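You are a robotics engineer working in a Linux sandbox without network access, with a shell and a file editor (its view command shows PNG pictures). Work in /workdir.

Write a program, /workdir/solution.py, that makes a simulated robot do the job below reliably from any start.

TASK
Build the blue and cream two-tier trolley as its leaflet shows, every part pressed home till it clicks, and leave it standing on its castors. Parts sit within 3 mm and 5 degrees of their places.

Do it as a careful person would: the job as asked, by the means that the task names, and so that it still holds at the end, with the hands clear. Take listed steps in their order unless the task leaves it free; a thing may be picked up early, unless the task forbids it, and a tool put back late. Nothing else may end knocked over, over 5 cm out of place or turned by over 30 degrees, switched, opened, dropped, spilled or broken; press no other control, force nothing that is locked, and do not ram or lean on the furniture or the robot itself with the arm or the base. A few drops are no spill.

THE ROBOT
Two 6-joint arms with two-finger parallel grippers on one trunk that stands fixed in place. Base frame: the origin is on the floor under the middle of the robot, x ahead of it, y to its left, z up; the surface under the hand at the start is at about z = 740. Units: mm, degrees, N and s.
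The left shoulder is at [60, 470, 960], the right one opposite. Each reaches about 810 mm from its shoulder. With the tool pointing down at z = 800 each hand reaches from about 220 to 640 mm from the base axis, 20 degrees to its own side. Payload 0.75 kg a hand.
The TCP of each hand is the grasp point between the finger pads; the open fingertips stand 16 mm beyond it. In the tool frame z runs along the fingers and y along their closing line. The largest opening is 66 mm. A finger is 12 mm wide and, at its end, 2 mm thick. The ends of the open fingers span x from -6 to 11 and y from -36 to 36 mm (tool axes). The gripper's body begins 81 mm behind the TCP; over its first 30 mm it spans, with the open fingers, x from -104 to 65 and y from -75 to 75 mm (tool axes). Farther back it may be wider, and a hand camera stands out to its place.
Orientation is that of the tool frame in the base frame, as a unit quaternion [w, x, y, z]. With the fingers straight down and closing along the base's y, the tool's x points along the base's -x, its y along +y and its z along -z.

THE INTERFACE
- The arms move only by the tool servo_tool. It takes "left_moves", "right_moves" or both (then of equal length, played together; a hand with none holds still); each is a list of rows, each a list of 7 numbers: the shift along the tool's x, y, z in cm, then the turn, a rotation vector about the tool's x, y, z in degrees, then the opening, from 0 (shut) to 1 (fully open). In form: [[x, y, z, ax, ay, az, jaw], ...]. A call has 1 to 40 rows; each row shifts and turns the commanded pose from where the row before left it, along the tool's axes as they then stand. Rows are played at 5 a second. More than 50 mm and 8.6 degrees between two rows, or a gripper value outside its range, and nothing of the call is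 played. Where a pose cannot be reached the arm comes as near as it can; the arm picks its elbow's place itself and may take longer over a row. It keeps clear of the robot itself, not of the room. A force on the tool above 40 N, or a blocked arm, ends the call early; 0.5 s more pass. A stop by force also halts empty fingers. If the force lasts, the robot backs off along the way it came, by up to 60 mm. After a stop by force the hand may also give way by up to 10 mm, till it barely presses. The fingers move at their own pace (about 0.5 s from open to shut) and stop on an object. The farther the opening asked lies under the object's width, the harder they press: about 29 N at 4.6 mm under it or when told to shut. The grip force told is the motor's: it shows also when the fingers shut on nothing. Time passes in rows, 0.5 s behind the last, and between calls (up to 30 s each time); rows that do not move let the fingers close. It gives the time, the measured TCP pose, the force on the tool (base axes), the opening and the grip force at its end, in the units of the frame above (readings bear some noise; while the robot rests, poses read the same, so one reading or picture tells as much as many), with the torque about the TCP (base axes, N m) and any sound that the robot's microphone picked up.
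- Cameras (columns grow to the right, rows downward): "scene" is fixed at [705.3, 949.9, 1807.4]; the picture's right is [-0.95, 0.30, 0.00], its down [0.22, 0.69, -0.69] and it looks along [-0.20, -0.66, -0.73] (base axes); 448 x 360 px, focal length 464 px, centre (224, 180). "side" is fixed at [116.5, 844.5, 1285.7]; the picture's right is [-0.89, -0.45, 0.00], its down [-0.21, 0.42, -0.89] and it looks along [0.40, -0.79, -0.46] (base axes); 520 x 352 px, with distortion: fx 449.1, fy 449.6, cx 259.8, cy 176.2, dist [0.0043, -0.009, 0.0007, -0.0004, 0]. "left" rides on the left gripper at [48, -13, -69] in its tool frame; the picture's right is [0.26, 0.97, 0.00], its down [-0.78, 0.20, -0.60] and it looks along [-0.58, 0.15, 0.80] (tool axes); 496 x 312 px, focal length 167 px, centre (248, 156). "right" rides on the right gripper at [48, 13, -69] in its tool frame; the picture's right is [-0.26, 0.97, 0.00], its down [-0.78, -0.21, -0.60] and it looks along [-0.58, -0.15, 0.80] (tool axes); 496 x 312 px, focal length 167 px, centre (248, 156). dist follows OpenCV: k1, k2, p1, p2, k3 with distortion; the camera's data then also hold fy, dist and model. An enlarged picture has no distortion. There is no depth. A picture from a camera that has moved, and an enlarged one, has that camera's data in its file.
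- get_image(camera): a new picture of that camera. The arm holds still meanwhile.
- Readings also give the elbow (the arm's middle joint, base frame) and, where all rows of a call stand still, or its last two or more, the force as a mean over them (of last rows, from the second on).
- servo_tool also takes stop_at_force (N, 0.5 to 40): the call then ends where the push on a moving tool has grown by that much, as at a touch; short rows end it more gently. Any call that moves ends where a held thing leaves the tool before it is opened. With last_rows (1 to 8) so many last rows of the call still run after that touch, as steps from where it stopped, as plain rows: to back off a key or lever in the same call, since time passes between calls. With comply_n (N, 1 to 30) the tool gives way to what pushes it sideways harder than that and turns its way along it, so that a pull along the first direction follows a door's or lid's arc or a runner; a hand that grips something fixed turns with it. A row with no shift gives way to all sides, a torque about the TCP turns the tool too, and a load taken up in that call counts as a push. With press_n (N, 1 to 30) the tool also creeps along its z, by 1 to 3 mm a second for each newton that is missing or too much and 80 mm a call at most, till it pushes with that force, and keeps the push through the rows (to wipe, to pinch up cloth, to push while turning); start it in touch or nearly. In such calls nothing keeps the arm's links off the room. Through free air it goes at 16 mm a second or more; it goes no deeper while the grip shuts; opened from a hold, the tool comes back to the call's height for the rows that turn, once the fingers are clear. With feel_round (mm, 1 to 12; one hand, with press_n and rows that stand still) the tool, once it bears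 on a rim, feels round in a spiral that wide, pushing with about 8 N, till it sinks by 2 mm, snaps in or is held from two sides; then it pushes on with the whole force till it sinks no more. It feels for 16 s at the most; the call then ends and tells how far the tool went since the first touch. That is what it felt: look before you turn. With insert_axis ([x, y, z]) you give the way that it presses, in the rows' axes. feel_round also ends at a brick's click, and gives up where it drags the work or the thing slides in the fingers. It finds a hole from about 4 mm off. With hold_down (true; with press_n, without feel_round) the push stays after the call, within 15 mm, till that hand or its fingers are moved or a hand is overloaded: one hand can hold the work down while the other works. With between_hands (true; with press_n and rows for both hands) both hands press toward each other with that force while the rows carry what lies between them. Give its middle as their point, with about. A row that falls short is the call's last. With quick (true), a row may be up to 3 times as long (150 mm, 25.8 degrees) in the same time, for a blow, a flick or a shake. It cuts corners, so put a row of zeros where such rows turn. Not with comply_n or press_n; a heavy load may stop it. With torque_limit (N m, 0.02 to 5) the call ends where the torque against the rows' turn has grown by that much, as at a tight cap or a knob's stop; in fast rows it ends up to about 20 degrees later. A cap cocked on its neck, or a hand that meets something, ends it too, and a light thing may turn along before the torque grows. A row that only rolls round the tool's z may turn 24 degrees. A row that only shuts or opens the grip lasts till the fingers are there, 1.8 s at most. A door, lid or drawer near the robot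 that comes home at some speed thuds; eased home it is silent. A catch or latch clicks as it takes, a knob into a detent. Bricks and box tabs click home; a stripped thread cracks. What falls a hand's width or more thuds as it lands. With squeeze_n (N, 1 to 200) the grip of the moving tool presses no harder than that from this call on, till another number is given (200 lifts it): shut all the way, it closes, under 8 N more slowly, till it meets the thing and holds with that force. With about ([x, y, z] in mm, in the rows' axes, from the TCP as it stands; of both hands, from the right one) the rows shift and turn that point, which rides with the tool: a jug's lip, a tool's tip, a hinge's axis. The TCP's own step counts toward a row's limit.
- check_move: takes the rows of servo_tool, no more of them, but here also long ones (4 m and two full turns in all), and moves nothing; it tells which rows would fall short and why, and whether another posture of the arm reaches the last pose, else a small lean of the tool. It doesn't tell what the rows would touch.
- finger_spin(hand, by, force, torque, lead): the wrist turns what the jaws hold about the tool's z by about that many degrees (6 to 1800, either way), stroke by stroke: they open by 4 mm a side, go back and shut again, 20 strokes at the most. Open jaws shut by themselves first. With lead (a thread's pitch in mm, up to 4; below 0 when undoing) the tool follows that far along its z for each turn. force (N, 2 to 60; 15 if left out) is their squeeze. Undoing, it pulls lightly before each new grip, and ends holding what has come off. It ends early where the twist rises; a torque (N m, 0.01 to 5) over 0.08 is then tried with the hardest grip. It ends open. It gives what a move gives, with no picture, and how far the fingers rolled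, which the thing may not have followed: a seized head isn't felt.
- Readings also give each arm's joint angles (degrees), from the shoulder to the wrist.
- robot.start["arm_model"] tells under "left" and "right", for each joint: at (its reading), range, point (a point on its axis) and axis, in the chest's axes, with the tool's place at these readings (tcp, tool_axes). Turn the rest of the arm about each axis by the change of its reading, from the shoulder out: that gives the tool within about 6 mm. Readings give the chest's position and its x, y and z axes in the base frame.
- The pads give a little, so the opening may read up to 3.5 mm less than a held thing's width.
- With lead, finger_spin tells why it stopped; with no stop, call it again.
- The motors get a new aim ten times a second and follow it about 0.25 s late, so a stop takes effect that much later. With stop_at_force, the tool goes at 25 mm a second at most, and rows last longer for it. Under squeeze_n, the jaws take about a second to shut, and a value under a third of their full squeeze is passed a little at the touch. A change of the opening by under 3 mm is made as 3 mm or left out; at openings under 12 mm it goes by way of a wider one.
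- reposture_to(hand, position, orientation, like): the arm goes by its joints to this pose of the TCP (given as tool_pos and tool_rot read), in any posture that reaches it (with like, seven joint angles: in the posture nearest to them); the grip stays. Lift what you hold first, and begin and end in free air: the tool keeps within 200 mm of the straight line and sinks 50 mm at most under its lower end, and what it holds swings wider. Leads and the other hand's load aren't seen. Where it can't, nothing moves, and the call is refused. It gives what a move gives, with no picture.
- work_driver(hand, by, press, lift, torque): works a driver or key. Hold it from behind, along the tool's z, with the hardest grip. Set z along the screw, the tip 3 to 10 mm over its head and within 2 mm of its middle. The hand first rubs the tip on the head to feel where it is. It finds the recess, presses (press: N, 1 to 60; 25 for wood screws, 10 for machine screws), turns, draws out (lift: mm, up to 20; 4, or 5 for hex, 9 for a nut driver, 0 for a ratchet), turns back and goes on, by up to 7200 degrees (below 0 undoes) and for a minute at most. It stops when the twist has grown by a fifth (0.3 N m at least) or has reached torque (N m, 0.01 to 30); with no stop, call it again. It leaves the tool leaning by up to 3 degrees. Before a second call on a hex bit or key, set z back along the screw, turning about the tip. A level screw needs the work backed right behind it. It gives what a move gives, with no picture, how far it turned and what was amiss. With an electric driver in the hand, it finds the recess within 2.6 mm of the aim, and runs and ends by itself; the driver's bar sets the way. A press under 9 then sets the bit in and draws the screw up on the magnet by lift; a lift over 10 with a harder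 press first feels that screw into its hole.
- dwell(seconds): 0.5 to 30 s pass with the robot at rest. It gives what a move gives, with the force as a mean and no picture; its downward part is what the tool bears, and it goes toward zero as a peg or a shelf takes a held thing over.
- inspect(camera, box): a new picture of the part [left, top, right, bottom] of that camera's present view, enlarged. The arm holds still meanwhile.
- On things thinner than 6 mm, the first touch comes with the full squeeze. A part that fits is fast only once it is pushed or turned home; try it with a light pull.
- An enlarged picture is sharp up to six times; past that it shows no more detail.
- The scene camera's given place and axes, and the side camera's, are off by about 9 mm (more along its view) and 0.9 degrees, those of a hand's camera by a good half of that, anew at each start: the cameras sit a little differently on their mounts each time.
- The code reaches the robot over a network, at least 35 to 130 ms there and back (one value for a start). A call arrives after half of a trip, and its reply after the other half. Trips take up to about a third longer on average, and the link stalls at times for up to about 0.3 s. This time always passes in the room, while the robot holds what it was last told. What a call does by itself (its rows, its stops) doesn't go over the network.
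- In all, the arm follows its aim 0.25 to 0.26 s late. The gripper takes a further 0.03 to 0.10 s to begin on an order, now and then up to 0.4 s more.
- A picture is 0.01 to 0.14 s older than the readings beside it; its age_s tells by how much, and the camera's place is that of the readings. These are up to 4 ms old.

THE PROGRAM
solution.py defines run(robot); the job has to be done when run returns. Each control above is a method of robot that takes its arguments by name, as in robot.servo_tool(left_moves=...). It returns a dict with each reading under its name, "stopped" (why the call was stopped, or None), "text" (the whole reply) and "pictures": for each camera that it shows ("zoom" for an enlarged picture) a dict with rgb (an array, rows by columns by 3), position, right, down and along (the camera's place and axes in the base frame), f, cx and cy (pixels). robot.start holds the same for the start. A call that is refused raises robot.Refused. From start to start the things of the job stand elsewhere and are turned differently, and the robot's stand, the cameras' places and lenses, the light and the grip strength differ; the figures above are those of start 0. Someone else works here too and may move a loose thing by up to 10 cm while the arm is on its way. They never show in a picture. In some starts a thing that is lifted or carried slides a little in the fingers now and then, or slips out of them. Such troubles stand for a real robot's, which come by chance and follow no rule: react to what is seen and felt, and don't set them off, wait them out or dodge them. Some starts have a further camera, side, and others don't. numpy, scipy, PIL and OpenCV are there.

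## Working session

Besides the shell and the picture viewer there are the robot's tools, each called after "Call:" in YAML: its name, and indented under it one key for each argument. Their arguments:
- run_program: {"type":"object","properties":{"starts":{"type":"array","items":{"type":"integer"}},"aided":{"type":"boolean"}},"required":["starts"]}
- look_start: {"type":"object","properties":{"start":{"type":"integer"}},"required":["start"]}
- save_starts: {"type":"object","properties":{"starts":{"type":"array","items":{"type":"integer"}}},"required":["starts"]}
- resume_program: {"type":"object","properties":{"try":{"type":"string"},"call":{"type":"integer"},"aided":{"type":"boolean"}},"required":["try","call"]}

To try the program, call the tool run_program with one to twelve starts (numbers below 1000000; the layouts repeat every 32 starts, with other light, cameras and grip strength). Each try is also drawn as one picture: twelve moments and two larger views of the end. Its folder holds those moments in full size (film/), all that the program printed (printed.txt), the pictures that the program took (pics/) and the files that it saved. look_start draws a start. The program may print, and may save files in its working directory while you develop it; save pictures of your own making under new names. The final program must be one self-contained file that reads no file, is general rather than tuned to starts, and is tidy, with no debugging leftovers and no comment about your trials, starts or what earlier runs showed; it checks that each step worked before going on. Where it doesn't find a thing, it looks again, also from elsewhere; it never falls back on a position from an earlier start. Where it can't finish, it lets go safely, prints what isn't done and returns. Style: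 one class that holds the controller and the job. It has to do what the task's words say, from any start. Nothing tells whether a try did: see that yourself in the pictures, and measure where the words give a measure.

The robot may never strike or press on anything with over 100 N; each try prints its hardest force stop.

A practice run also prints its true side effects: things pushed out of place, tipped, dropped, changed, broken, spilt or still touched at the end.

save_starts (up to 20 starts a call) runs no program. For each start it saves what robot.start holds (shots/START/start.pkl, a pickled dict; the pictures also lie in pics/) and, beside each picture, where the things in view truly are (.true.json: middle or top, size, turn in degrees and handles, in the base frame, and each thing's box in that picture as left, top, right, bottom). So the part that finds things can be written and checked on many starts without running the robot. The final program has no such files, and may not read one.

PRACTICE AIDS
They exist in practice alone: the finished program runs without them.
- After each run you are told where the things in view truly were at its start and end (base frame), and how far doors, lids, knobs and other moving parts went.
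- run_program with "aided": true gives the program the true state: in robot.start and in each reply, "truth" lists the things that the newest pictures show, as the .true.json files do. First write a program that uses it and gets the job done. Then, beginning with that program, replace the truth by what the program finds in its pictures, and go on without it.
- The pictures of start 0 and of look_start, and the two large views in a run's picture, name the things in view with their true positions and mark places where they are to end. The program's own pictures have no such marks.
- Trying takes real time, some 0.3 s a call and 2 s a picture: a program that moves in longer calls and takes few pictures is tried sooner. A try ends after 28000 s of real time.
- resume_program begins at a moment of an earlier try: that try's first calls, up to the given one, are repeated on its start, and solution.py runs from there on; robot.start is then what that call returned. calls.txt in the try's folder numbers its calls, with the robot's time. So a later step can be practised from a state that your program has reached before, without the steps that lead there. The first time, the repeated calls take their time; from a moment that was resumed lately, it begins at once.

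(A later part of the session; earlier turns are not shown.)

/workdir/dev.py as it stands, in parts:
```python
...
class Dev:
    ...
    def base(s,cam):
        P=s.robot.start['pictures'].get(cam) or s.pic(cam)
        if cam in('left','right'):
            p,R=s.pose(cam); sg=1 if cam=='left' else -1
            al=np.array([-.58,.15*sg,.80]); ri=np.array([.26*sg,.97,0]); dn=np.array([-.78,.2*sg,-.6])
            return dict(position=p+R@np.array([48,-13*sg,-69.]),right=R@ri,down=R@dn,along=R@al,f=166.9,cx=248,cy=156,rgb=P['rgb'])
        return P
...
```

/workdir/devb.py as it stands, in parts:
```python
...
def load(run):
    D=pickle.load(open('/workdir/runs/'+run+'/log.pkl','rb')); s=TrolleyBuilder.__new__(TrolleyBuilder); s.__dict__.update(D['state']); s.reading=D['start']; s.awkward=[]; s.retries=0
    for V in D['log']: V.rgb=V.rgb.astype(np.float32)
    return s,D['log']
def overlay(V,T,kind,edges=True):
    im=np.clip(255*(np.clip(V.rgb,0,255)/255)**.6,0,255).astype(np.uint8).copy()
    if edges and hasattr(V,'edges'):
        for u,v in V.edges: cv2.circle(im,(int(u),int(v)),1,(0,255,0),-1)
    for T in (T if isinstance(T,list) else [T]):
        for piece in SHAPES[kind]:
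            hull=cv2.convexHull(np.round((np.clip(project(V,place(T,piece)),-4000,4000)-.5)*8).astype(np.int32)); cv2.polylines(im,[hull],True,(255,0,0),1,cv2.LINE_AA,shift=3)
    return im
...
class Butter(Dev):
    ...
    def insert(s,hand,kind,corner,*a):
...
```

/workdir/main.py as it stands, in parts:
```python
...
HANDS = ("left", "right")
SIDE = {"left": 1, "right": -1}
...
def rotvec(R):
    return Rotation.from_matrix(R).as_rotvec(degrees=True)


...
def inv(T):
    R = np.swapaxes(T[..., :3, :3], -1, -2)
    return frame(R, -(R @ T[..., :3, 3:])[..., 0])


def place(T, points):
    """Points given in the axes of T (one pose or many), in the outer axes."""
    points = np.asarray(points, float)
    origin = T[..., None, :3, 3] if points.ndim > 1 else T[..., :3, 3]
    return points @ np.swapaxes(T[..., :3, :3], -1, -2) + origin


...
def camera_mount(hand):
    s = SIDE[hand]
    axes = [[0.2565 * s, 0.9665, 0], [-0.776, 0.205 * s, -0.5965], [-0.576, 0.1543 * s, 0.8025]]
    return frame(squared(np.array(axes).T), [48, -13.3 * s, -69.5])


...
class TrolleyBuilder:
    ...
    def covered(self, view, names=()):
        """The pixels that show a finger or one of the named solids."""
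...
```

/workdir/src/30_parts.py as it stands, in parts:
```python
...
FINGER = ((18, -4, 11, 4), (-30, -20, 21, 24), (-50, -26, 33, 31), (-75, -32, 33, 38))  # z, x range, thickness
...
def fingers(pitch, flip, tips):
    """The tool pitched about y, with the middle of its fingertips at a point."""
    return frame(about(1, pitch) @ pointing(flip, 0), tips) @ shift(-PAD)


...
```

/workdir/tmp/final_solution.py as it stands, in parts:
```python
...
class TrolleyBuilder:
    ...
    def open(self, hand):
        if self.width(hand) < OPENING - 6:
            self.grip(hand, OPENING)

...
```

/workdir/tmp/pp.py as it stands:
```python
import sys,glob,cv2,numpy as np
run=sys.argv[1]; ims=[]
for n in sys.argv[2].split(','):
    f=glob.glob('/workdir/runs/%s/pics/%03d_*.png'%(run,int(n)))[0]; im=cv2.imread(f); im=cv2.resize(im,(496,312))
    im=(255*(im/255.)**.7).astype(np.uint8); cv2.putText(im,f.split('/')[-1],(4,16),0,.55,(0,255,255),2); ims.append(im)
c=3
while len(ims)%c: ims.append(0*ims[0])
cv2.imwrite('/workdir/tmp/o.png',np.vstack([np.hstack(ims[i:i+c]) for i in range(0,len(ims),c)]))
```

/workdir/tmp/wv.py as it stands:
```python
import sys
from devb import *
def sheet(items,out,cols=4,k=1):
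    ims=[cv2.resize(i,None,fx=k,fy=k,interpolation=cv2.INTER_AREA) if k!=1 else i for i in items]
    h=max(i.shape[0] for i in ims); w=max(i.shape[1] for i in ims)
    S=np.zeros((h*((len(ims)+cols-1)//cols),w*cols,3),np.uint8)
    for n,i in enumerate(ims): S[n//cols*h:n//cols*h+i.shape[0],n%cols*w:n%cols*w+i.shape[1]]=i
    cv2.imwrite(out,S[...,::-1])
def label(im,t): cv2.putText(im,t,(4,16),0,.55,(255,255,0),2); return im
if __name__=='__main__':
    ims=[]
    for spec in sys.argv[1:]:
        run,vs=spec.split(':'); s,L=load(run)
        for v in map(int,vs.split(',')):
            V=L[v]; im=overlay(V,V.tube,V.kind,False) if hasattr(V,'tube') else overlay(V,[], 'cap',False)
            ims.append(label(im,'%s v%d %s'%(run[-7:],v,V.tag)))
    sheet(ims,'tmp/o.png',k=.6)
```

View /workdir/tmp/o.png

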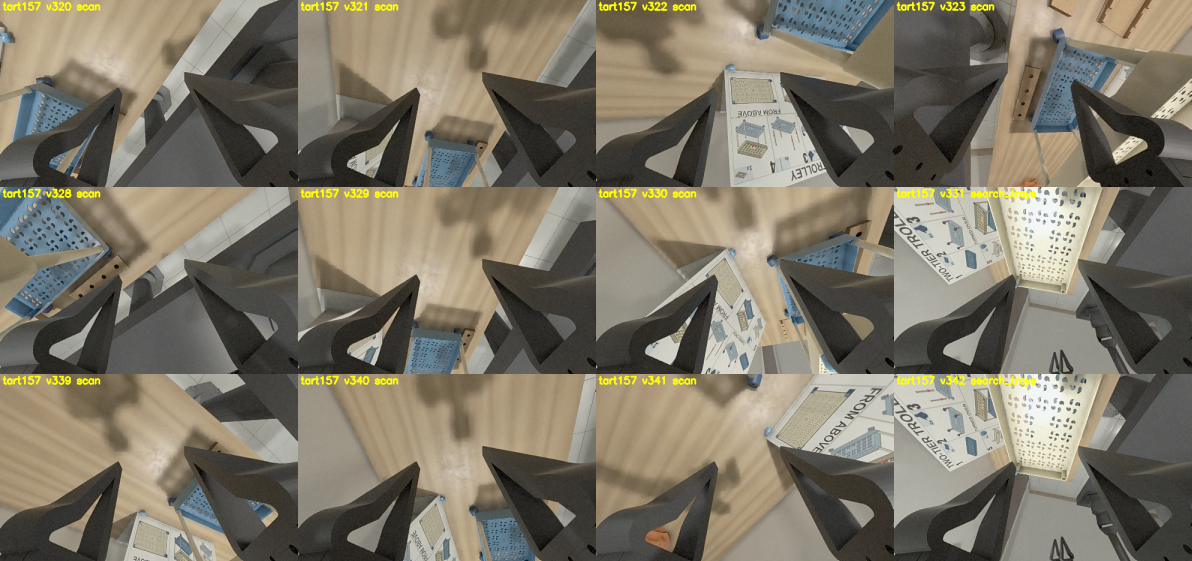

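View /workdir/runs/070_start159/film.png

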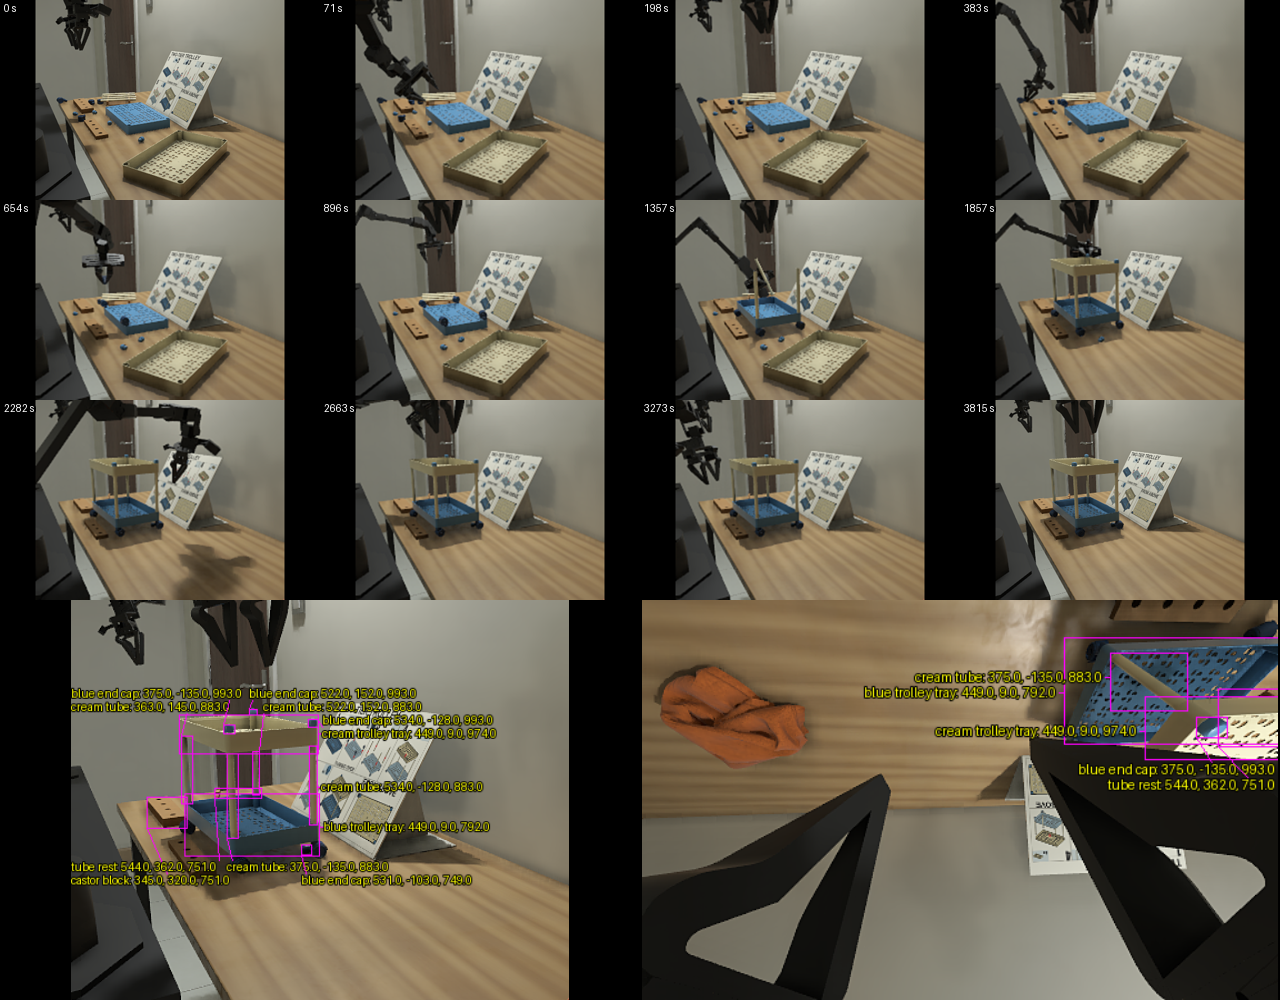

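```bash
cd /workdir && ls runs/070_start158/pics | grep png | sed -n 1,110p | tr '\n' ' '
```

```text
000_left.png 000_right.png 000_scene.png 000_side.png 003_left.png 008_left.png 011_left.png 015_left.png 018_left.png 022_left.png 025_left.png 029_left.png 035_left.png 039_left.png 042_left.png 046_left.png 049_left.png 054_right.png 058_right.png 061_right.png 065_right.png 068_right.png 072_right.png 075_right.png 081_right.png 085_right.png 088_right.png 092_right.png 095_right.png 1008_zoom.png 100_left.png 1011_zoom.png 1015_zoom.png 1019_zoom.png 1023_zoom.png 1026_zoom.png 1031_zoom.png 1037_left.png 1041_right.png 1046_left.png 1049_left.png 104_left.png 1052_left.png 1055_left.png 1060_right.png 1063_right.png 1066_right.png 1069_right.png 1073_right.png 1076_right.png 1079_right.png 107_left.png 1083_left.png 1087_left.png 1090_left.png 1094_zoom.png 1097_zoom.png 1100_zoom.png 1104_zoom.png 110_left.png 1121_zoom.png 1124_zoom.png 1127_zoom.png 1131_zoom.png 115_right.png 119_right.png 122_right.png 126_right.png 130_left.png 134_right.png 139_zoom.png 142_zoom.png 147_zoom.png 150_zoom.png 154_zoom.png 157_zoom.png 160_zoom.png 164_zoom.png 167_zoom.png 173_zoom.png 191_zoom.png 195_zoom.png 198_zoom.png 202_zoom.png 222_zoom.png 226_zoom.png 230_zoom.png 236_zoom.png 267_right.png 270_zoom.png 273_zoom.png 290_left.png 294_right.png 299_left.png 302_left.png 306_left.png 309_left.png 314_right.png 317_right.png 320_right.png 323_right.png 328_right.png 331_right.png 334_right.png 339_left.png 342_left.png 345_left.png 349_zoom.png 353_zoom.png 358_zoom.png 
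```

```bash
cd /workdir && python3 tmp/pp.py 070_start158 222,230,236,267,270,273
```

```text
(no output)
```

View /workdir/tmp/o.png

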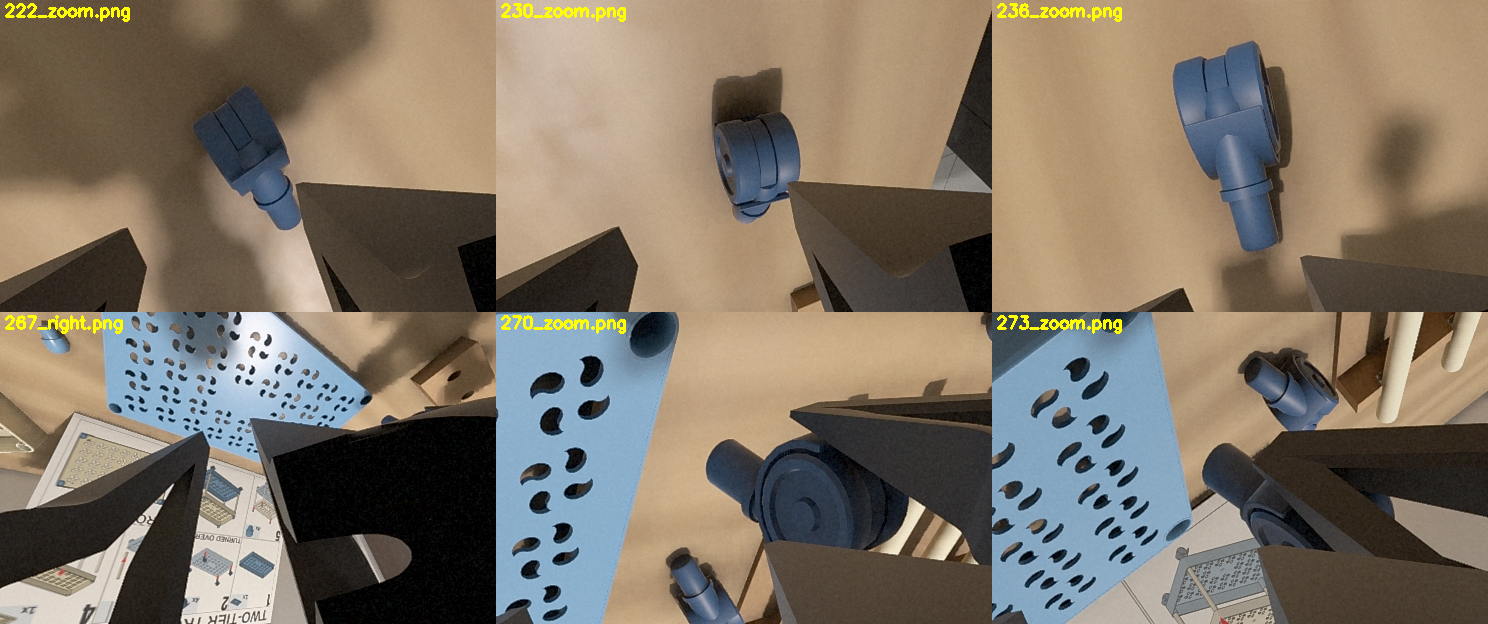

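```bash
cd /workdir && cp tmp/wrapper.py solution.py && cat solution.py
```

```text
import sys; sys.path.insert(0,'/workdir')
from devb import *
def run(robot): go(robot,Dev.build,Dev)
```

Call:
run_program:
  starts: [158,159]

```text
start 158: the program ran to its end; ended at 1209 s after 902 calls; force stops 0; side effects: none; picture: runs/071_start158/film.png
truly, at the start (base frame, mm): blue trolley tray middle [550.0, 10.0, 757.0], turned -90.0 degrees; blue castor middle [616.0, 219.0, 749.0], turned -146.0 degrees; blue castor middle [494.0, 341.0, 749.0], turned -16.0 degrees; blue castor middle [328.0, 333.0, 749.0], turned -83.0 degrees; blue castor middle [416.0, 159.0, 749.0], turned 69.0 degrees; cream tube middle [616.0, 423.0, 762.0], turned -86.0 degrees; cream tube middle [619.0, 378.0, 762.0], turned -86.0 degrees; cream tube middle [622.0, 334.0, 762.0], turned -86.0 degrees; cream tube middle [625.0, 289.0, 762.0], turned -86.0 degrees; cream trolley tray middle [672.0, -378.0, 757.0], turned 27.0 degrees; blue end cap middle [422.0, 9.0, 749.0], turned 60.0 degrees; blue end cap middle [429.0, -72.0, 749.0], turned -126.0 degrees; blue end cap middle [591.0, -191.0, 749.0], turned -153.0 degrees; blue end cap middle [359.0, 109.0, 749.0], turned 15.0 degrees; cap strip middle [370.0, -30.0, 747.0], turned -90.0 degrees; fourth blue castor wheel middle [406.0, 132.0, 756.0], turned to -2.8 degrees (shut 0.0, open 360.0)
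truly, at the end (base frame, mm): blue trolley tray middle [550.0, 10.0, 757.0], turned -90.0 degrees; blue castor middle [616.0, 219.0, 749.0], turned -146.0 degrees; blue castor middle [494.0, 341.0, 749.0], turned -16.0 degrees; blue castor middle [446.0, -227.0, 752.0], turned 4.0 degrees; blue castor middle [445.0, -305.0, 749.0], turned -92.0 degrees; cream tube middle [616.0, 423.0, 762.0], turned -86.0 degrees; cream tube middle [619.0, 378.0, 762.0], turned -86.0 degrees; cream tube middle [622.0, 334.0, 762.0], turned -86.0 degrees; cream tube middle [625.0, 289.0, 762.0], turned -86.0 degrees; cream trolley tray middle [672.0, -378.0, 757.0], turned 27.0 degrees; blue end cap middle [422.0, 9.0, 749.0], turned 60.0 degrees; blue end cap middle [429.0, -72.0, 749.0], turned -126.0 degrees; blue end cap middle [591.0, -191.0, 749.0], turned -153.0 degrees; blue end cap middle [359.0, 109.0, 749.0], turned 15.0 degrees; castor block middle [395.0, 320.0, 751.0], turned -90.0 degrees; fourth blue castor wheel middle [446.0, -333.0, 756.0], turned to -20.1 degrees (shut 0.0, open 360.0)
truly, parts that move: fourth blue castor wheel turns from 0 (shut) to 360 (open) degrees: -2.8 at the start, -112.1 to 33.7 on the way, -20.1 at the end; fourth blue castor swivel turns from 0 (shut) to 360 (open) degrees: 0.3 at the start, -178.1 to 0.3 on the way, -177.8 at the end; third blue castor swivel turns from 0 (shut) to 360 (open) degrees: 0.3 at the start, -19.4 to 0.3 on the way, -18.9 at the end; third blue castor wheel turns from 0 (shut) to 360 (open) degrees: -1.9 at the start, -4.1 to -1.4 on the way, -4.1 at the end; first blue castor swivel turns from 0 (shut) to 360 (open) degrees: 0 at the start, 0 to 0 on the way, 0 at the end; first blue castor wheel turns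 from 0 (shut) to 360 (open) degrees: -3.5 at the start, -3.5 to -3.5 on the way, -3.5 at the end; second blue castor swivel turns from 0 (shut) to 360 (open) degrees: 0.3 at the start, 0.3 to 0.3 on the way, 0.3 at the end; second blue castor wheel turns from 0 (shut) to 360 (open) degrees: -1.9 at the start, -1.9 to -1.9 on the way, -1.9 at the end
Trouble: the castor isn't where it was in the fingers.
Trouble: a part could not be handed over.
Trouble: the castor has moved.
Trouble: the castor has moved.
Trouble: the castor has moved.
Trouble: the castor has moved.
Trouble: the castor has moved.
Not done: castor 1, castor 2, making room, castor 3, castor 4, turning over, tube 1, tube 2, tube 3, tube 4, the cream tray, pressing it home, cap 1, cap 2, cap 3, cap 4, the last check.

start 159: the program ran to its end; ended at 1692 s after 1227 calls; force stops 0; side effects: none; picture: runs/071_start159/film.png
truly, at the start (base frame, mm): blue trolley tray middle [500.0, 10.0, 757.0], turned -90.0 degrees; blue castor middle [283.0, 474.0, 749.0], turned 13.0 degrees; blue castor middle [398.0, 331.0, 752.0], turned -14.0 degrees; blue castor middle [309.0, 130.0, 752.0], turned 135.0 degrees; blue castor middle [441.0, 376.0, 752.0], turned 161.0 degrees; cream tube middle [566.0, 425.0, 762.0], turned -109.0 degrees; cream tube middle [551.0, 383.0, 762.0], turned -109.0 degrees; cream tube middle [539.0, 338.0, 762.0], turned -110.0 degrees; cream tube middle [521.0, 298.0, 762.0], turned -109.0 degrees; cream trolley tray middle [469.0, -408.0, 757.0], turned 30.0 degrees; blue end cap middle [429.0, -221.0, 749.0], turned -148.0 degrees; blue end cap middle [385.0, 1.0, 749.0], turned 78.0 degrees; blue end cap middle [287.0, 197.0, 749.0], turned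 -47.0 degrees; blue end cap middle [369.0, 177.0, 749.0], turned -61.0 degrees; third blue castor swivel middle [298.0, 111.0, 752.0], turned to 0.4 degrees (shut 0.0, open 360.0); cap strip middle [320.0, -30.0, 747.0], turned -90.0 degrees
truly, at the end (base frame, mm): blue trolley tray middle [446.0, 9.0, 792.0], turned -90.0 degrees; blue castor middle [526.0, -130.0, 781.0], turned -162.0 degrees; blue castor middle [366.0, 149.0, 781.0], turned 90.0 degrees; blue castor middle [525.0, 150.0, 781.0], turned 120.0 degrees; blue castor middle [367.0, -131.0, 781.0], turned 123.0 degrees; cream tube middle [366.0, 149.0, 883.0], turned -33.0 degrees; cream tube middle [525.0, 150.0, 883.0], turned 9.0 degrees; cream tube middle [367.0, -131.0, 883.0], turned -42.0 degrees; cream tube middle [526.0, -130.0, 883.0], turned -35.0 degrees; cream trolley tray middle [446.0, 9.0, 974.0], turned -90.0 degrees; blue end cap middle [367.0, -131.0, 993.0], turned -53.0 degrees; blue end cap middle [526.0, -130.0, 993.0], turned -58.0 degrees; blue end cap middle [525.0, 150.0, 993.0], turned 65.0 degrees; blue end cap middle [366.0, 149.0, 993.0], turned 82.0 degrees; castor block middle [345.0, 320.0, 751.0], turned -90.0 degrees; tube rest middle [543.0, 361.0, 751.0], turned -110.0 degrees
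truly, parts that move: third blue castor swivel turns from 0 (shut) to 360 (open) degrees: 0.4 at the start, -69.8 to 0.9 on the way, -44.4 at the end; third blue castor wheel turns from 0 (shut) to 360 (open) degrees: 3.5 at the start, -75.6 to 12.4 on the way, -72.9 at the end; second blue castor swivel turns from 0 (shut) to 360 (open) degrees: 0.3 at the start, -93.4 to 0.3 on the way, -64.4 at the end; fourth blue castor wheel turns from 0 (shut) to 360 (open) degrees: -17 at the start, -230.6 to -17 on the way, -220.5 at the end; fourth blue castor swivel turns from 0 (shut) to 360 (open) degrees: 1.2 at the start, -73.4 to 1.2 on the way, -73.4 at the end; second blue castor wheel turns from 0 (shut) to 360 (open) degrees: -3.7 at the start, -225 to 2.7 on the way, -225 at the end; first blue castor wheel turns from 0 (shut) to 360 (open) degrees: -3.5 at the start, -87 to -2.7 on the way, -85.3 at the end; first blue castor swivel turns from 0 (shut) to 360 (open) degrees: 0 at the start, 0 to 23 on the way, 7.8 at the end
The trolley is built.
```

```bash
cd /workdir && cp tmp/solution_070.py solution.py; cut -c1-210 runs/071_start158/notes.txt | grep -v "thing\|\] tube " | head -130
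```

```text
[82 t94 v25] cal [11, 11] [12.12  7.86  7.09  6.04  6.44  8.75] 21.04 [552.74  13.18 774.  ]
[111 t124 v34] tray blue 142 [552.94  13.38 773.91] [ 0.  0. -1.] 90.46
[111 t124 v34] leaflet [703.94  25.38 740.  ] -1.59 444.0 22
[114 t130 v35] tray cream 117 [ 677.56 -374.11  742.34] [ 0. -0.  1.] 27.77
[114 t130 v35] table 304.0 508.0
[114 t130 v35] cap strip 0.2 [372. -28. 754.] 90
[114 t130 v35] castor block 0.17 [396. 324. 762.] 90
[114 t130 v35] site [510.    0.  775.1] 175.18
[114 t130 v35] MARK finding the parts 0
[125 t150 v38] examine castor True 1.71 [411.09 142.81 754.44] [-0.3  -0.8   0.52] [ 0.94 -0.35  0.  ]
[134 t159 v41] examine cap True 1.75 [358.03 109.97 749.07] [-0.97 -0.26  0.05] [ 0.26 -0.97  0.  ]
[143 t169 v44] examine castor True 1.73 [411.16 142.99 754.41] [-0.29 -0.81  0.51] [ 0.94 -0.34  0.  ]
[143 t169 v44] grasps [411.16 142.99 754.41] right [('left', 'wheel', 3), ('left', 'stem', 9), ('right', 'wheel', 55)]
[148 t177 v45] last look castor 0.51 0.73 55.72 [ 57.25  64.4   49.42  16.7   29.7  -24.26]
[151 t183 v45] took wheel [22.4]
[151 t183 v45] lift [1, 7, 18]
[152 t185 v45] lay [ 409.  -200.   746.2] -80.0 -52.54 [ 35.89  34.99  99.19   0.28  47.61 -63.75]
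[167 t206 v48] examine castor True 1.81 [ 411.11 -203.27  753.46] [ 0.12 -0.77  0.62] [0.98 0.19 0.04]
[167 t206 v48] grasps [ 411.11 -203.27  753.46] right [('right', 'wheel', 3)]
[171 t211 v49] last look castor 0.89 0.92 3.51 [ 36.09  35.43  98.52   0.19  47.88 -64.31]
[178 t222 v49] took wheel [22.4]
[178 t222 v49] lift [0, 0, 0]
[179 t224 v49] lay [ 419.  -260.   746.2] -100.0 -64.37 [ 28.41  31.   106.74   0.83  43.74 -51.63]
[193 t242 v52] examine castor True 1.82 [ 416.62 -265.7   757.07] [-0.09 -0.94  0.32] [ 1.   -0.09  0.03]
[193 t242 v52] grasps [ 416.62 -265.7   757.07] right [('right', 'wheel', 3), ('right', 'stem', 5)]
[197 t248 v53] last look castor 0.87 0.89 3.06 [ 28.66  31.33 106.66   0.22  43.83 -55.89]
[204 t258 v53] took wheel [22.7]
[204 t258 v53] lift [0, 0, 0]
[205 t260 v53] lay [ 399.  -310.   746.2] -140.0 -64.78 [ 24.17  25.57 118.28   0.66  37.04 -15.76]
[220 t281 v56] examine castor True 1.57 [ 405.79 -303.08  756.1 ] [-0.7  -0.59  0.4 ] [ 0.66 -0.74  0.07]
[224 t286 v57] last look castor 0.85 0.79 7.04 [28.48 46.12 81.87 -4.4  78.48 -8.99]
[230 t296 v57] took stem [10.6]
[230 t296 v57] lift [0, 0, 0]
[231 t298 v57] meet [430.   0. 910.] [0.22 0.83 0.52] 12.97 [ 46.44  33.44  73.72  20.25  47.73 141.27]
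[236 t309 v57] taker 9.01 [-33.56  39.02  76.14 -63.64  63.41  16.06] [-0.08  0.03 -0.4 ]
[237 t310 v57] handed 29.7 [ 1.03 -0.63 -0.83] [-0.38 -0.04 -0.06]
[240 t317 v57] insert castor 1 0 6.58 [ -39.19   43.06   75.34    2.55   61.79 -127.14]
[244 t324 v58] tray blue 107 [553.13  13.73 774.34] [ 0.  0. -1.] 90.45
[251 t333 v60] watch castor 2 0.0 [-0. -0.  0.] [-0. -0.  0.]
[251 t333 v60] TROUBLE the castor isn't where it was in the fingers
[253 t336 v60] lay [489.  230.  746.2] -120.0 -36.62 [-47.82  53.84  73.05  47.33  74.96  53.61]
[264 t355 v61] tray blue 129 [552.92  13.22 774.11] [ 0.  0. -1.] 90.43
[268 t361 v62] tray cream 102 [ 677.76 -374.03  742.35] [ 0. -0.  1.] 27.85
[328 t434 v79] examine castor True 1.63 [484.1  211.93 751.9 ] [-0.71 -0.7  -0.  ] [ 0.   -0.01  1.  ]
[328 t434 v79] grasps [484.1  211.93 751.9 ] right [('left', 'stem', 10), ('left', 'disc', 111)]
[332 t439 v80] last look castor 0.93 0.99 130.69 [-29.91  44.66  80.07   2.64  55.48 -72.15]
[339 t450 v80] took stem [10.6]
[339 t450 v80] lift [0, 0, 0]
[340 t452 v80] meet [430.   0. 910.] [ 0.   -0.71  0.71] 11.3 [ -42.75   33.98   78.52  -45.92   45.69 -101.64]
[347 t464 v80] held up 5.6
[347 t464 v80] taker 8.55 [37.57 28.96 83.48 48.09 48.87 10.27] [ 0.76  8.38 -0.62]
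[357 t478 v82] watch castor 2 0.34 [-6.28  0.5  11.66] [ -0.  -14.7  -0. ]
[366 t492 v82] taker 11.26 [ 30.89  38.65  78.42  67.51  66.72 -10.4 ] [ 0.41 -0.05  0.35]
[367 t494 v82] handed 37.5 [ 0.17 -4.04  0.15] [-0.89 -0.3   0.15]
[377 t507 v84] watch castor 2 0.37 [-0.03  0.2  -1.5 ] [-0.  -1.5 -0. ]
[386 t522 v84] taker 14.77 [ 33.56  30.13  94.35  80.01  48.22 -22.27] [ 0.52 -0.22  0.03]
[387 t524 v84] handed 37.2 [ 0.85 -2.37  0.07] [ 0.21 -0.72  0.6 ]
[397 t538 v86] watch castor 2 0.39 [ 1.08 -0.5  -1.8 ] [-0.  -6.9 -0. ]
[397 t538 v86] TROUBLE a part could not be handed over
[399 t541 v86] lay [479.  280.  746.2] 80.0 -24.4 [-42.66  51.77  71.88  34.99  80.54  47.17]
[411 t560 v87] tray blue 145 [552.71  13.09 774.01] [ 0.  0. -1.] 90.45
[415 t566 v88] tray cream 115 [ 678.07 -374.15  742.37] [ 0. -0.  1.] 27.79
[474 t638 v105] examine castor True 1.62 [479.39 266.66 753.6 ] [0.06 0.85 0.52] [-1.    0.07  0.  ]
[474 t638 v105] grasps [479.39 266.66 753.6 ] right [('left', 'wheel', 9), ('left', 'stem', 14)]
[479 t645 v106] last look castor 0.85 0.81 134.79 [-40.53  53.76  68.78  27.38  77.36  45.94]
[481 t649 v106] took stem [10.6]
[481 t649 v106] lift [0, 0, 0]
[482 t652 v106] meet [380.   0. 910.] [ 0.22 -0.83  0.52] 15.0 [ -53.11   27.84   81.94  -14.09   43.93 -146.19]
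[492 t670 v106] taker 18.14 [ 33.59  41.31  73.31  63.21  78.25 -12.  ] [ 0.84  0.84 -0.26]
[493 t671 v106] handed 30.0 [ 0.92  0.53 -0.14] [0.68 0.13 0.13]
[495 t675 v106] lay [ 469.  -270.   746.2] -80.0 -49.76 [  12.57   37.39   97.75   40.58   52.5  -114.72]
[512 t698 v109] examine castor True 1.7 [ 479.16 -293.76  752.14] [-0.44 -0.9  -0.03] [-0.04 -0.02  1.  ]
[512 t698 v109] grasps [ 479.16 -293.76  752.14] right [('right', 'stem', 6), ('right', 'disc', 109)]
[516 t705 v110] last look castor 0.4 0.0 36.28 [ 22.73  37.16  95.05   4.91  45.87 136.17]
[523 t716 v110] took stem [12.6]
[523 t716 v110] lift [0, 0, 0]
[524 t718 v110] lay [ 449.  -320.   746.2] -100.0 -58.23 [ 27.4   37.11  94.62 -11.45  58.37 134.92]
[552 t752 v116] examine castor True 1.73 [324.73 353.33 754.86] [-0.11  0.85  0.51] [-0.98 -0.16  0.06]
[561 t762 v119] grasps [324.73 353.33 754.86] right [('left', 'stem', 16)]
[565 t768 v120] last look castor 0.79 0.74 136.04 [-44.02  35.63 111.22  26.95  63.76  24.12]
[572 t779 v120] took stem [10.6]
[572 t779 v120] lift [0, 0, 0]
[573 t782 v120] meet [380.  80. 910.] [ 0.   -0.71  0.71] 19.7 [-37.26  19.17 107.06 -65.75  42.53 -75.51]
[584 t800 v120] taker 8.64 [48.15 34.12 74.69 42.54 45.07 23.6 ] [ 1.16  1.28 -0.84]
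[585 t801 v120] handed 30.2 [ 0.8   0.82 -0.98] [-0.82 -0.18 -0.1 ]
[587 t805 v120] lay [ 459.  -220.   746.2] 120.0 -47.38 [ 48.53  49.17  81.21 -43.74  75.4  131.  ]
[606 t832 v123] examine castor True 1.78 [ 444.1  -205.82  752.1 ] [-0.07  1.   -0.01] [-0.03  0.01  1.  ]
[606 t832 v123] grasps [ 444.1  -205.82  752.1 ] right [('right', 'stem', 9), ('right', 'disc', 109)]
[610 t838 v124] last look castor -0.46 0.0 39.16 [ 31.81  38.64  91.88   0.22  51.3  -62.02]
[610 t838 v124] TROUBLE the castor has moved
[616 t846 v125] tray blue 144 [552.9   13.14 774.03] [ 0.  0. -1.] 90.42
[620 t852 v126] tray cream 101 [ 677.78 -373.9   742.3 ] [ 0. -0.  1.] 27.84
[678 t924 v143] examine castor True 1.89 [ 450.7  -321.51  754.92] [ 0.04 -0.86  0.51] [ 1.    0.04 -0.01]
[682 t929 v144] last look castor 0.07 0.75 13.72 [ 32.96  41.43  91.59 -23.82  64.47 134.76]
[682 t929 v144] TROUBLE the castor has moved
[688 t938 v145] tray blue 140 [552.79  13.45 774.23] [ 0.  0. -1.] 90.46
[692 t943 v146] tray cream 103 [ 677.86 -374.02  742.46] [ 0. -0.  1.] 27.84
[749 t1015 v163] examine castor True 1.89 [ 450.9  -321.54  754.76] [ 0.03 -0.86  0.5 ] [1.   0.06 0.04]
[753 t1020 v164] last look castor -0.21 0.0 21.67 [ 29.21  37.75  96.28 -16.14  56.02 127.96]
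[753 t1020 v164] TROUBLE the castor has moved
[759 t1029 v165] tray blue 134 [552.85  12.71 774.27] [ 0.  0. -1.] 90.52
[763 t1034 v166] tray cream 104 [ 677.81 -374.05  742.34] [ 0. -0.  1.] 27.8
[820 t1107 v183] examine castor True 1.9 [ 450.89 -321.47  754.61] [ 0.03 -0.86  0.51] [1.   0.04 0.02]
[824 t1113 v184] last look castor -0.91 0.0 13.46 [ 36.09  46.41  85.48 -29.27  74.26 139.89]
[824 t1113 v184] TROUBLE the castor has moved
[830 t1121 v185] tray blue 142 [552.8   13.09 774.03] [ 0.  0. -1.] 90.5
[834 t1126 v186] tray cream 101 [ 677.66 -373.97  742.27] [ 0. -0.  1.] 27.79
[891 t1198 v203] examine castor True 1.91 [ 450.79 -321.48  754.78] [ 0.04 -0.86  0.51] [ 1.    0.04 -0.  ]
[895 t1204 v204] last look castor -0.95 0.0 15.7 [ 31.15  39.48  93.97 -20.24  60.17 131.64]
[895 t1204 v204] TROUBLE the castor has moved
[898 t1209 v204] real 432 s cpu 69 s
```

```bash
cd /workdir && grep -h "\] cal " runs/069_start15*/notes.txt | cut -c1-120 | head -4; ./py - <<'E'
from devb import *
s,L=load('071_start158')
for h,a in s.arms.items(): print(h,a.offsets,(inv(camera_mount(h))@a.eye)[:3,3],rotvec((inv(camera_mount(h))@a.eye)[:3,:3]),a.base[:3,3]-a.shoulder,rotvec(a.base[:3,:3]),a.gain)
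for i in (44,48,52,56,58,59,109,123,143,163,183,203):
    V=L[i]; print(i,V.tag,V.hand,V.f,V.centre,V.rgb.shape,V.q)
E
./py tmp/wv.py 071_start158:44,48,58,59,109,123,143,163,183,203,202,201
```

```text
[74 t81 v23] cal [10, 10] [ 7.7   9.77  7.43  8.82  8.89 19.61] 26.53 [491.62 -37.38 774.  ]
[73 t78 v23] cal [10, 9] [ 4.75  7.29  4.51  8.46 13.5   8.75] 25.31 [505.25  56.01 774.  ]
[82 t95 v25] cal [10, 10] [46.57 24.44  7.96 33.16 48.27 49.83] 221.45 [551.04   2.87 774.  ]
[71 t80 v22] cal [10, 10] [13.34  7.72  4.81  7.17  5.73  5.95] 24.46 [504.87  17.83 774.  ]
left [ 1.38 -0.1   0.65 -2.6  -0.48 -1.09] [-1.7  -0.92  0.57] [0.1  0.26 0.2 ] [0.51 0.58 0.77] [-0.16 -0.23  0.01] [0.96 1.   1.01]
right [ 0.57 -0.19 -0.24 -0.38 -1.64  0.28] [ 8.27  3.64 13.57] [ 0.41  0.07 -0.11] [-0.48 -0.62 -0.51] [-0.03  0.28  0.  ] [0.94 1.   1.  ]
44 take right 441.3 [282.4 304.1] (312, 496, 3) [ 56.64  51.61  66.78  20.41  25.49 -28.7 ]
48 take right 433.4 [277.9 291. ] (312, 496, 3) [ 36.29  28.84  97.57   0.1   55.36 -64.2 ]
52 take right 426.8 [277.4 281.3] (312, 496, 3) [ 28.9   24.33 105.42   0.    52.3  -55.8 ]
56 take right 396.1 [303.8 370.2] (312, 496, 3) [29.   44.63 73.55 -4.1  88.34 -9.4 ]
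58 watch right 853.5 [260.8 485.8] (312, 496, 3) [57.41 29.18 84.93 -3.   22.72 33.6 ]
59 watch right 839.9 [258.1 483.1] (312, 496, 3) [ 76.12  41.02  79.83 -76.79  44.8  133.3 ]
109 take right 460.8 [243.9 256.8] (312, 496, 3) [ 22.33  30.22  95.11   4.91  52.7  135.9 ]
123 take right 465.0 [245.2 261.9] (312, 496, 3) [ 31.77  32.48  90.6    0.13  58.91 -61.9 ]
143 take right 475.8 [265.1 265.7] (312, 496, 3) [ 35.43  37.29  87.71 -21.89  72.61 133.2 ]
163 take right 469.1 [259.2 253. ] (312, 496, 3) [ 30.88  32.42  93.52 -14.51  64.41 126.9 ]
183 take right 489.9 [264.1 279.3] (312, 496, 3) [ 39.1   43.95  79.61 -27.    82.73 137.7 ]
203 take right 475.8 [262.3 257.2] (312, 496, 3) [ 33.21  34.53  90.89 -18.19  68.08 129.9 ]
```

View /workdir/tmp/o.png

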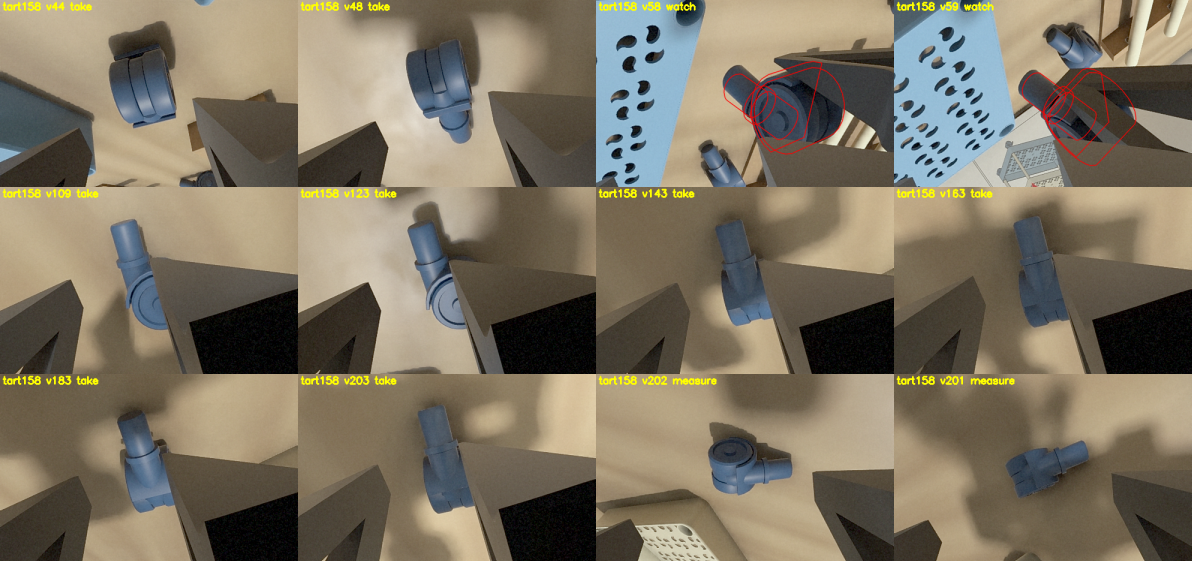

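```bash
cd /workdir && cat > tmp/mk.py <<'E'
import sys
from devb import *
sys.path.insert(0,'tmp')
from wv import sheet,label
ims=[]
for spec in sys.argv[1:]:
    run,vs=spec.split(':'); s,L=load(run)
    for v in map(int,vs.split(',')):
        V=L[v]; s.solids=V.solids; im=overlay(V,[], 'cap',False); m=s.covered(V); im[m]=im[m]*.6+[100,0,0]
        ims.append(label(im,'%s v%d %s %s'%(run[-3:],v,V.hand,V.tag)))
sheet(ims,'tmp/o.png',k=.6)
E
./py tmp/mk.py 071_start158:58,59,109,123,143,203,202,30,79,80,105,22 ; ./py - <<'E'
from devb import *
s,L=load('071_start158')
for v in (58,79):
  V=L[v]; tool,op=V.fingers[HANDS.index(V.hand)]
  for side,sections in product((1,-1),zip(FINGER,FINGER[1:])):
    points = place(tool, [[x, side * (op / 2 + y), z] for z, *span, thick in sections for x, y in product(span, (-1, thick))])
    print(v,V.hand,side,place(inv(V.T),points)[:,2].round())
E
```

```text
58 right 1 [87. 86. 79. 78. 58. 54. 34. 30.]
58 right 1 [58. 54. 34. 30. 45. 40. 11.  6.]
58 right 1 [ 45.  40.  11.   6.  28.  22.  -9. -15.]
58 right -1 [90. 91. 82. 83. 61. 65. 37. 41.]
58 right -1 [61. 65. 37. 41. 48. 53. 14. 19.]
58 right -1 [48. 53. 14. 19. 31. 37. -6.  0.]
79 left 1 [103. 104.  95.  96.  74.  78.  51.  54.]
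79 left 1 [74. 78. 51. 54. 61. 66. 28. 33.]
79 left 1 [61. 66. 28. 33. 45. 51.  7. 14.]
79 left -1 [100.  99.  91.  91.  71.  67.  47.  43.]
79 left -1 [71. 67. 47. 43. 58. 53. 24. 19.]
79 left -1 [58. 53. 24. 19. 41. 35.  4. -2.]
```

View /workdir/tmp/o.png

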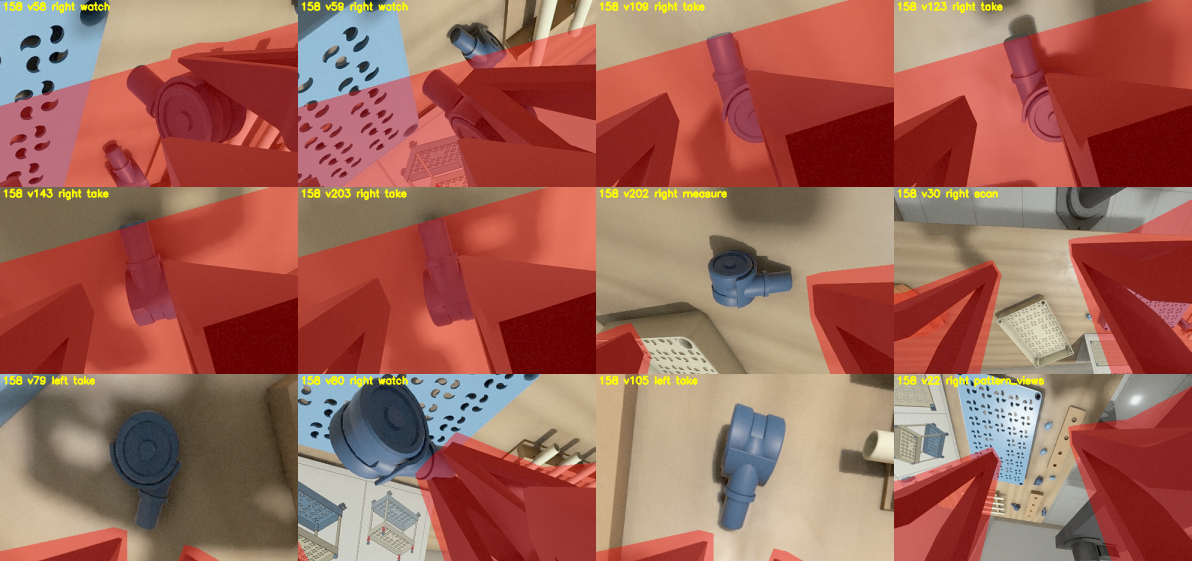

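```bash
cd /workdir && ./py - <<'E'
from devb import *
import glob
P=[]
for f in sorted(glob.glob('runs/06[5-9]_*/log.pkl')+glob.glob('runs/071_*/log.pkl')):
    D=pickle.load(open(f,'rb'))
    for h,a in D['state']['arms'].items(): P.append((a.eye[:3,3]-camera_mount(h)[:3,3])*[1,SIDE[h],1])
P=np.array(P); print(len(P),P.mean(0),P.std(0),P.min(0),P.max(0)); print(P[-4:]); print(np.sort(P[:,0])[:8])
E
awk '$2>1780 && $2<2120' runs/070_start159/calls.txt | grep -v "dwell\|reposture" | awk '{printf "%s/%d/%s ", $1,$2,substr($4,1,3)}'; echo; ls runs/070_start159/pics | grep png | sort -n | awk -F_ '$1>1400 && $1<1800' | tr '\n' ' '
```

```text
84 [ 0.3   0.25 -0.1 ] [4.99 2.87 5.37] [-12.77  -6.07 -11.87] [ 8.94  7.57 13.55]
[[ -0.05  -1.75   1.01]
 [-12.77  -5.16   8.72]
 [  7.5    3.4  -10.54]
 [ -1.23  -1.21   0.8 ]]
[-12.77 -11.83 -11.08 -10.51 -10.25  -9.79  -7.6   -7.04]
1309/1780/get 1312/1783/ins 1315/1786/ins 1317/1790/ser 1318/1792/ser 1319/1793/ser 1320/1798/ser 1322/1800/ser 1323/1801/ser 1326/1805/ser 1330/1809/get 1333/1812/ins 1336/1815/ins 1338/1819/ser 1339/1820/ser 1340/1825/ser 1342/1827/ser 1345/1832/ser 1349/1836/get 1352/1838/ins 1355/1842/ins 1357/1846/ser 1358/1847/ser 1359/1848/ser 1360/1849/ser 1361/1850/ser 1362/1851/ser 1363/1856/ser 1365/1858/ser 1367/1860/ser 1368/1862/ser 1372/1867/get 1376/1872/ins 1379/1875/ins 1382/1877/ins 1383/1879/ser 1387/1883/ins 1388/1886/ser 1389/1887/ser 1390/1889/ser 1391/1890/ser 1392/1891/ser 1393/1892/ser 1394/1893/ser 1395/1895/ser 1396/1896/ser 1397/1898/ser 1401/1903/get 1403/1906/ser 1407/1911/get 1411/1915/get 1414/1918/get 1417/1920/get 1419/1924/ser 1422/1927/get 1426/1931/get 1429/1934/get 1432/1936/get 1436/1943/get 1439/1947/get 1442/1952/get 1445/1955/ins 1448/1958/ins 1451/1961/ins 1454/1965/ins 1458/1970/ins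 1461/1973/ins 1464/1976/ins 1467/1979/ins 1471/1983/get 1475/1988/ins 1478/1991/ins 1481/1994/ins 1482/1996/ser 1485/2000/ins 1486/2003/ser 1487/2004/ser 1488/2005/ser 1489/2006/ser 1490/2008/ser 1491/2009/ser 1492/2010/ser 1493/2013/ser 1495/2016/ser 1496/2018/ser 1497/2020/ser 1498/2022/ser 1501/2025/ins 1504/2027/ins 1507/2030/ins 1508/2032/ser 1511/2035/ins 1512/2039/ser 1513/2040/ser 1514/2041/ser 1515/2042/ser 1516/2043/ser 1517/2045/ser 1518/2046/ser 1519/2047/ser 1520/2048/ser 1521/2051/ser 1525/2057/get 1529/2061/get 1532/2063/get 1535/2066/get 1538/2069/get 1540/2072/ser 1544/2076/get 1548/2080/get 1551/2082/get 1554/2085/get 1558/2093/get 1561/2097/get 1564/2101/get 1567/2104/ins 1570/2107/ins 1573/2110/ins 1576/2114/ins 1580/2119/ins 
1403_zoom.png 1406_zoom.png 1419_right.png 1422_zoom.png 1425_zoom.png 1443_left.png 1447_zoom.png 1450_zoom.png 1453_zoom.png 1458_zoom.png 1472_left.png 1478_left.png 1482_left.png 1485_left.png 1488_left.png 1493_right.png 1497_right.png 1500_right.png 1503_right.png 1507_left.png 1510_left.png 1513_left.png 1517_zoom.png 1520_zoom.png 1523_zoom.png 1526_zoom.png 1530_zoom.png 1533_zoom.png 1536_zoom.png 1539_zoom.png 1543_left.png 1547_zoom.png 1550_zoom.png 1553_zoom.png 1557_zoom.png 1573_zoom.png 1576_zoom.png 1579_zoom.png 1583_zoom.png 1597_left.png 1602_left.png 1605_left.png 1608_left.png 1611_left.png 1617_right.png 1621_right.png 1624_right.png 1627_right.png 1631_left.png 1634_left.png 1637_left.png 1640_zoom.png 1643_zoom.png 1646_zoom.png 1649_zoom.png 1653_zoom.png 1656_zoom.png 1659_zoom.png 1662_zoom.png 1666_left.png 1670_zoom.png 1673_zoom.png 1676_zoom.png 1679_zoom.png 1682_zoom.png 1685_zoom.png 1689_zoom.png 1692_zoom.png 1695_zoom.png 1700_zoom.png 1714_right.png 1717_zoom.png 1720_zoom.png 1735_left.png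 1740_left.png 1744_left.png 1747_left.png 1750_left.png 1755_right.png 1759_right.png 1762_right.png 1765_right.png 1770_left.png 1774_left.png 1777_left.png 1780_left.png 1784_right.png 1788_right.png 1791_right.png 1795_right.png 1799_left.png 
```

```bash
cd /workdir && python3 tmp/pp.py 070_start159 1447,1450,1458,1500,1503,1547,1550,1557,1573,1576,1579,1583,1621,1624,1627
```

```text
(no output)
```

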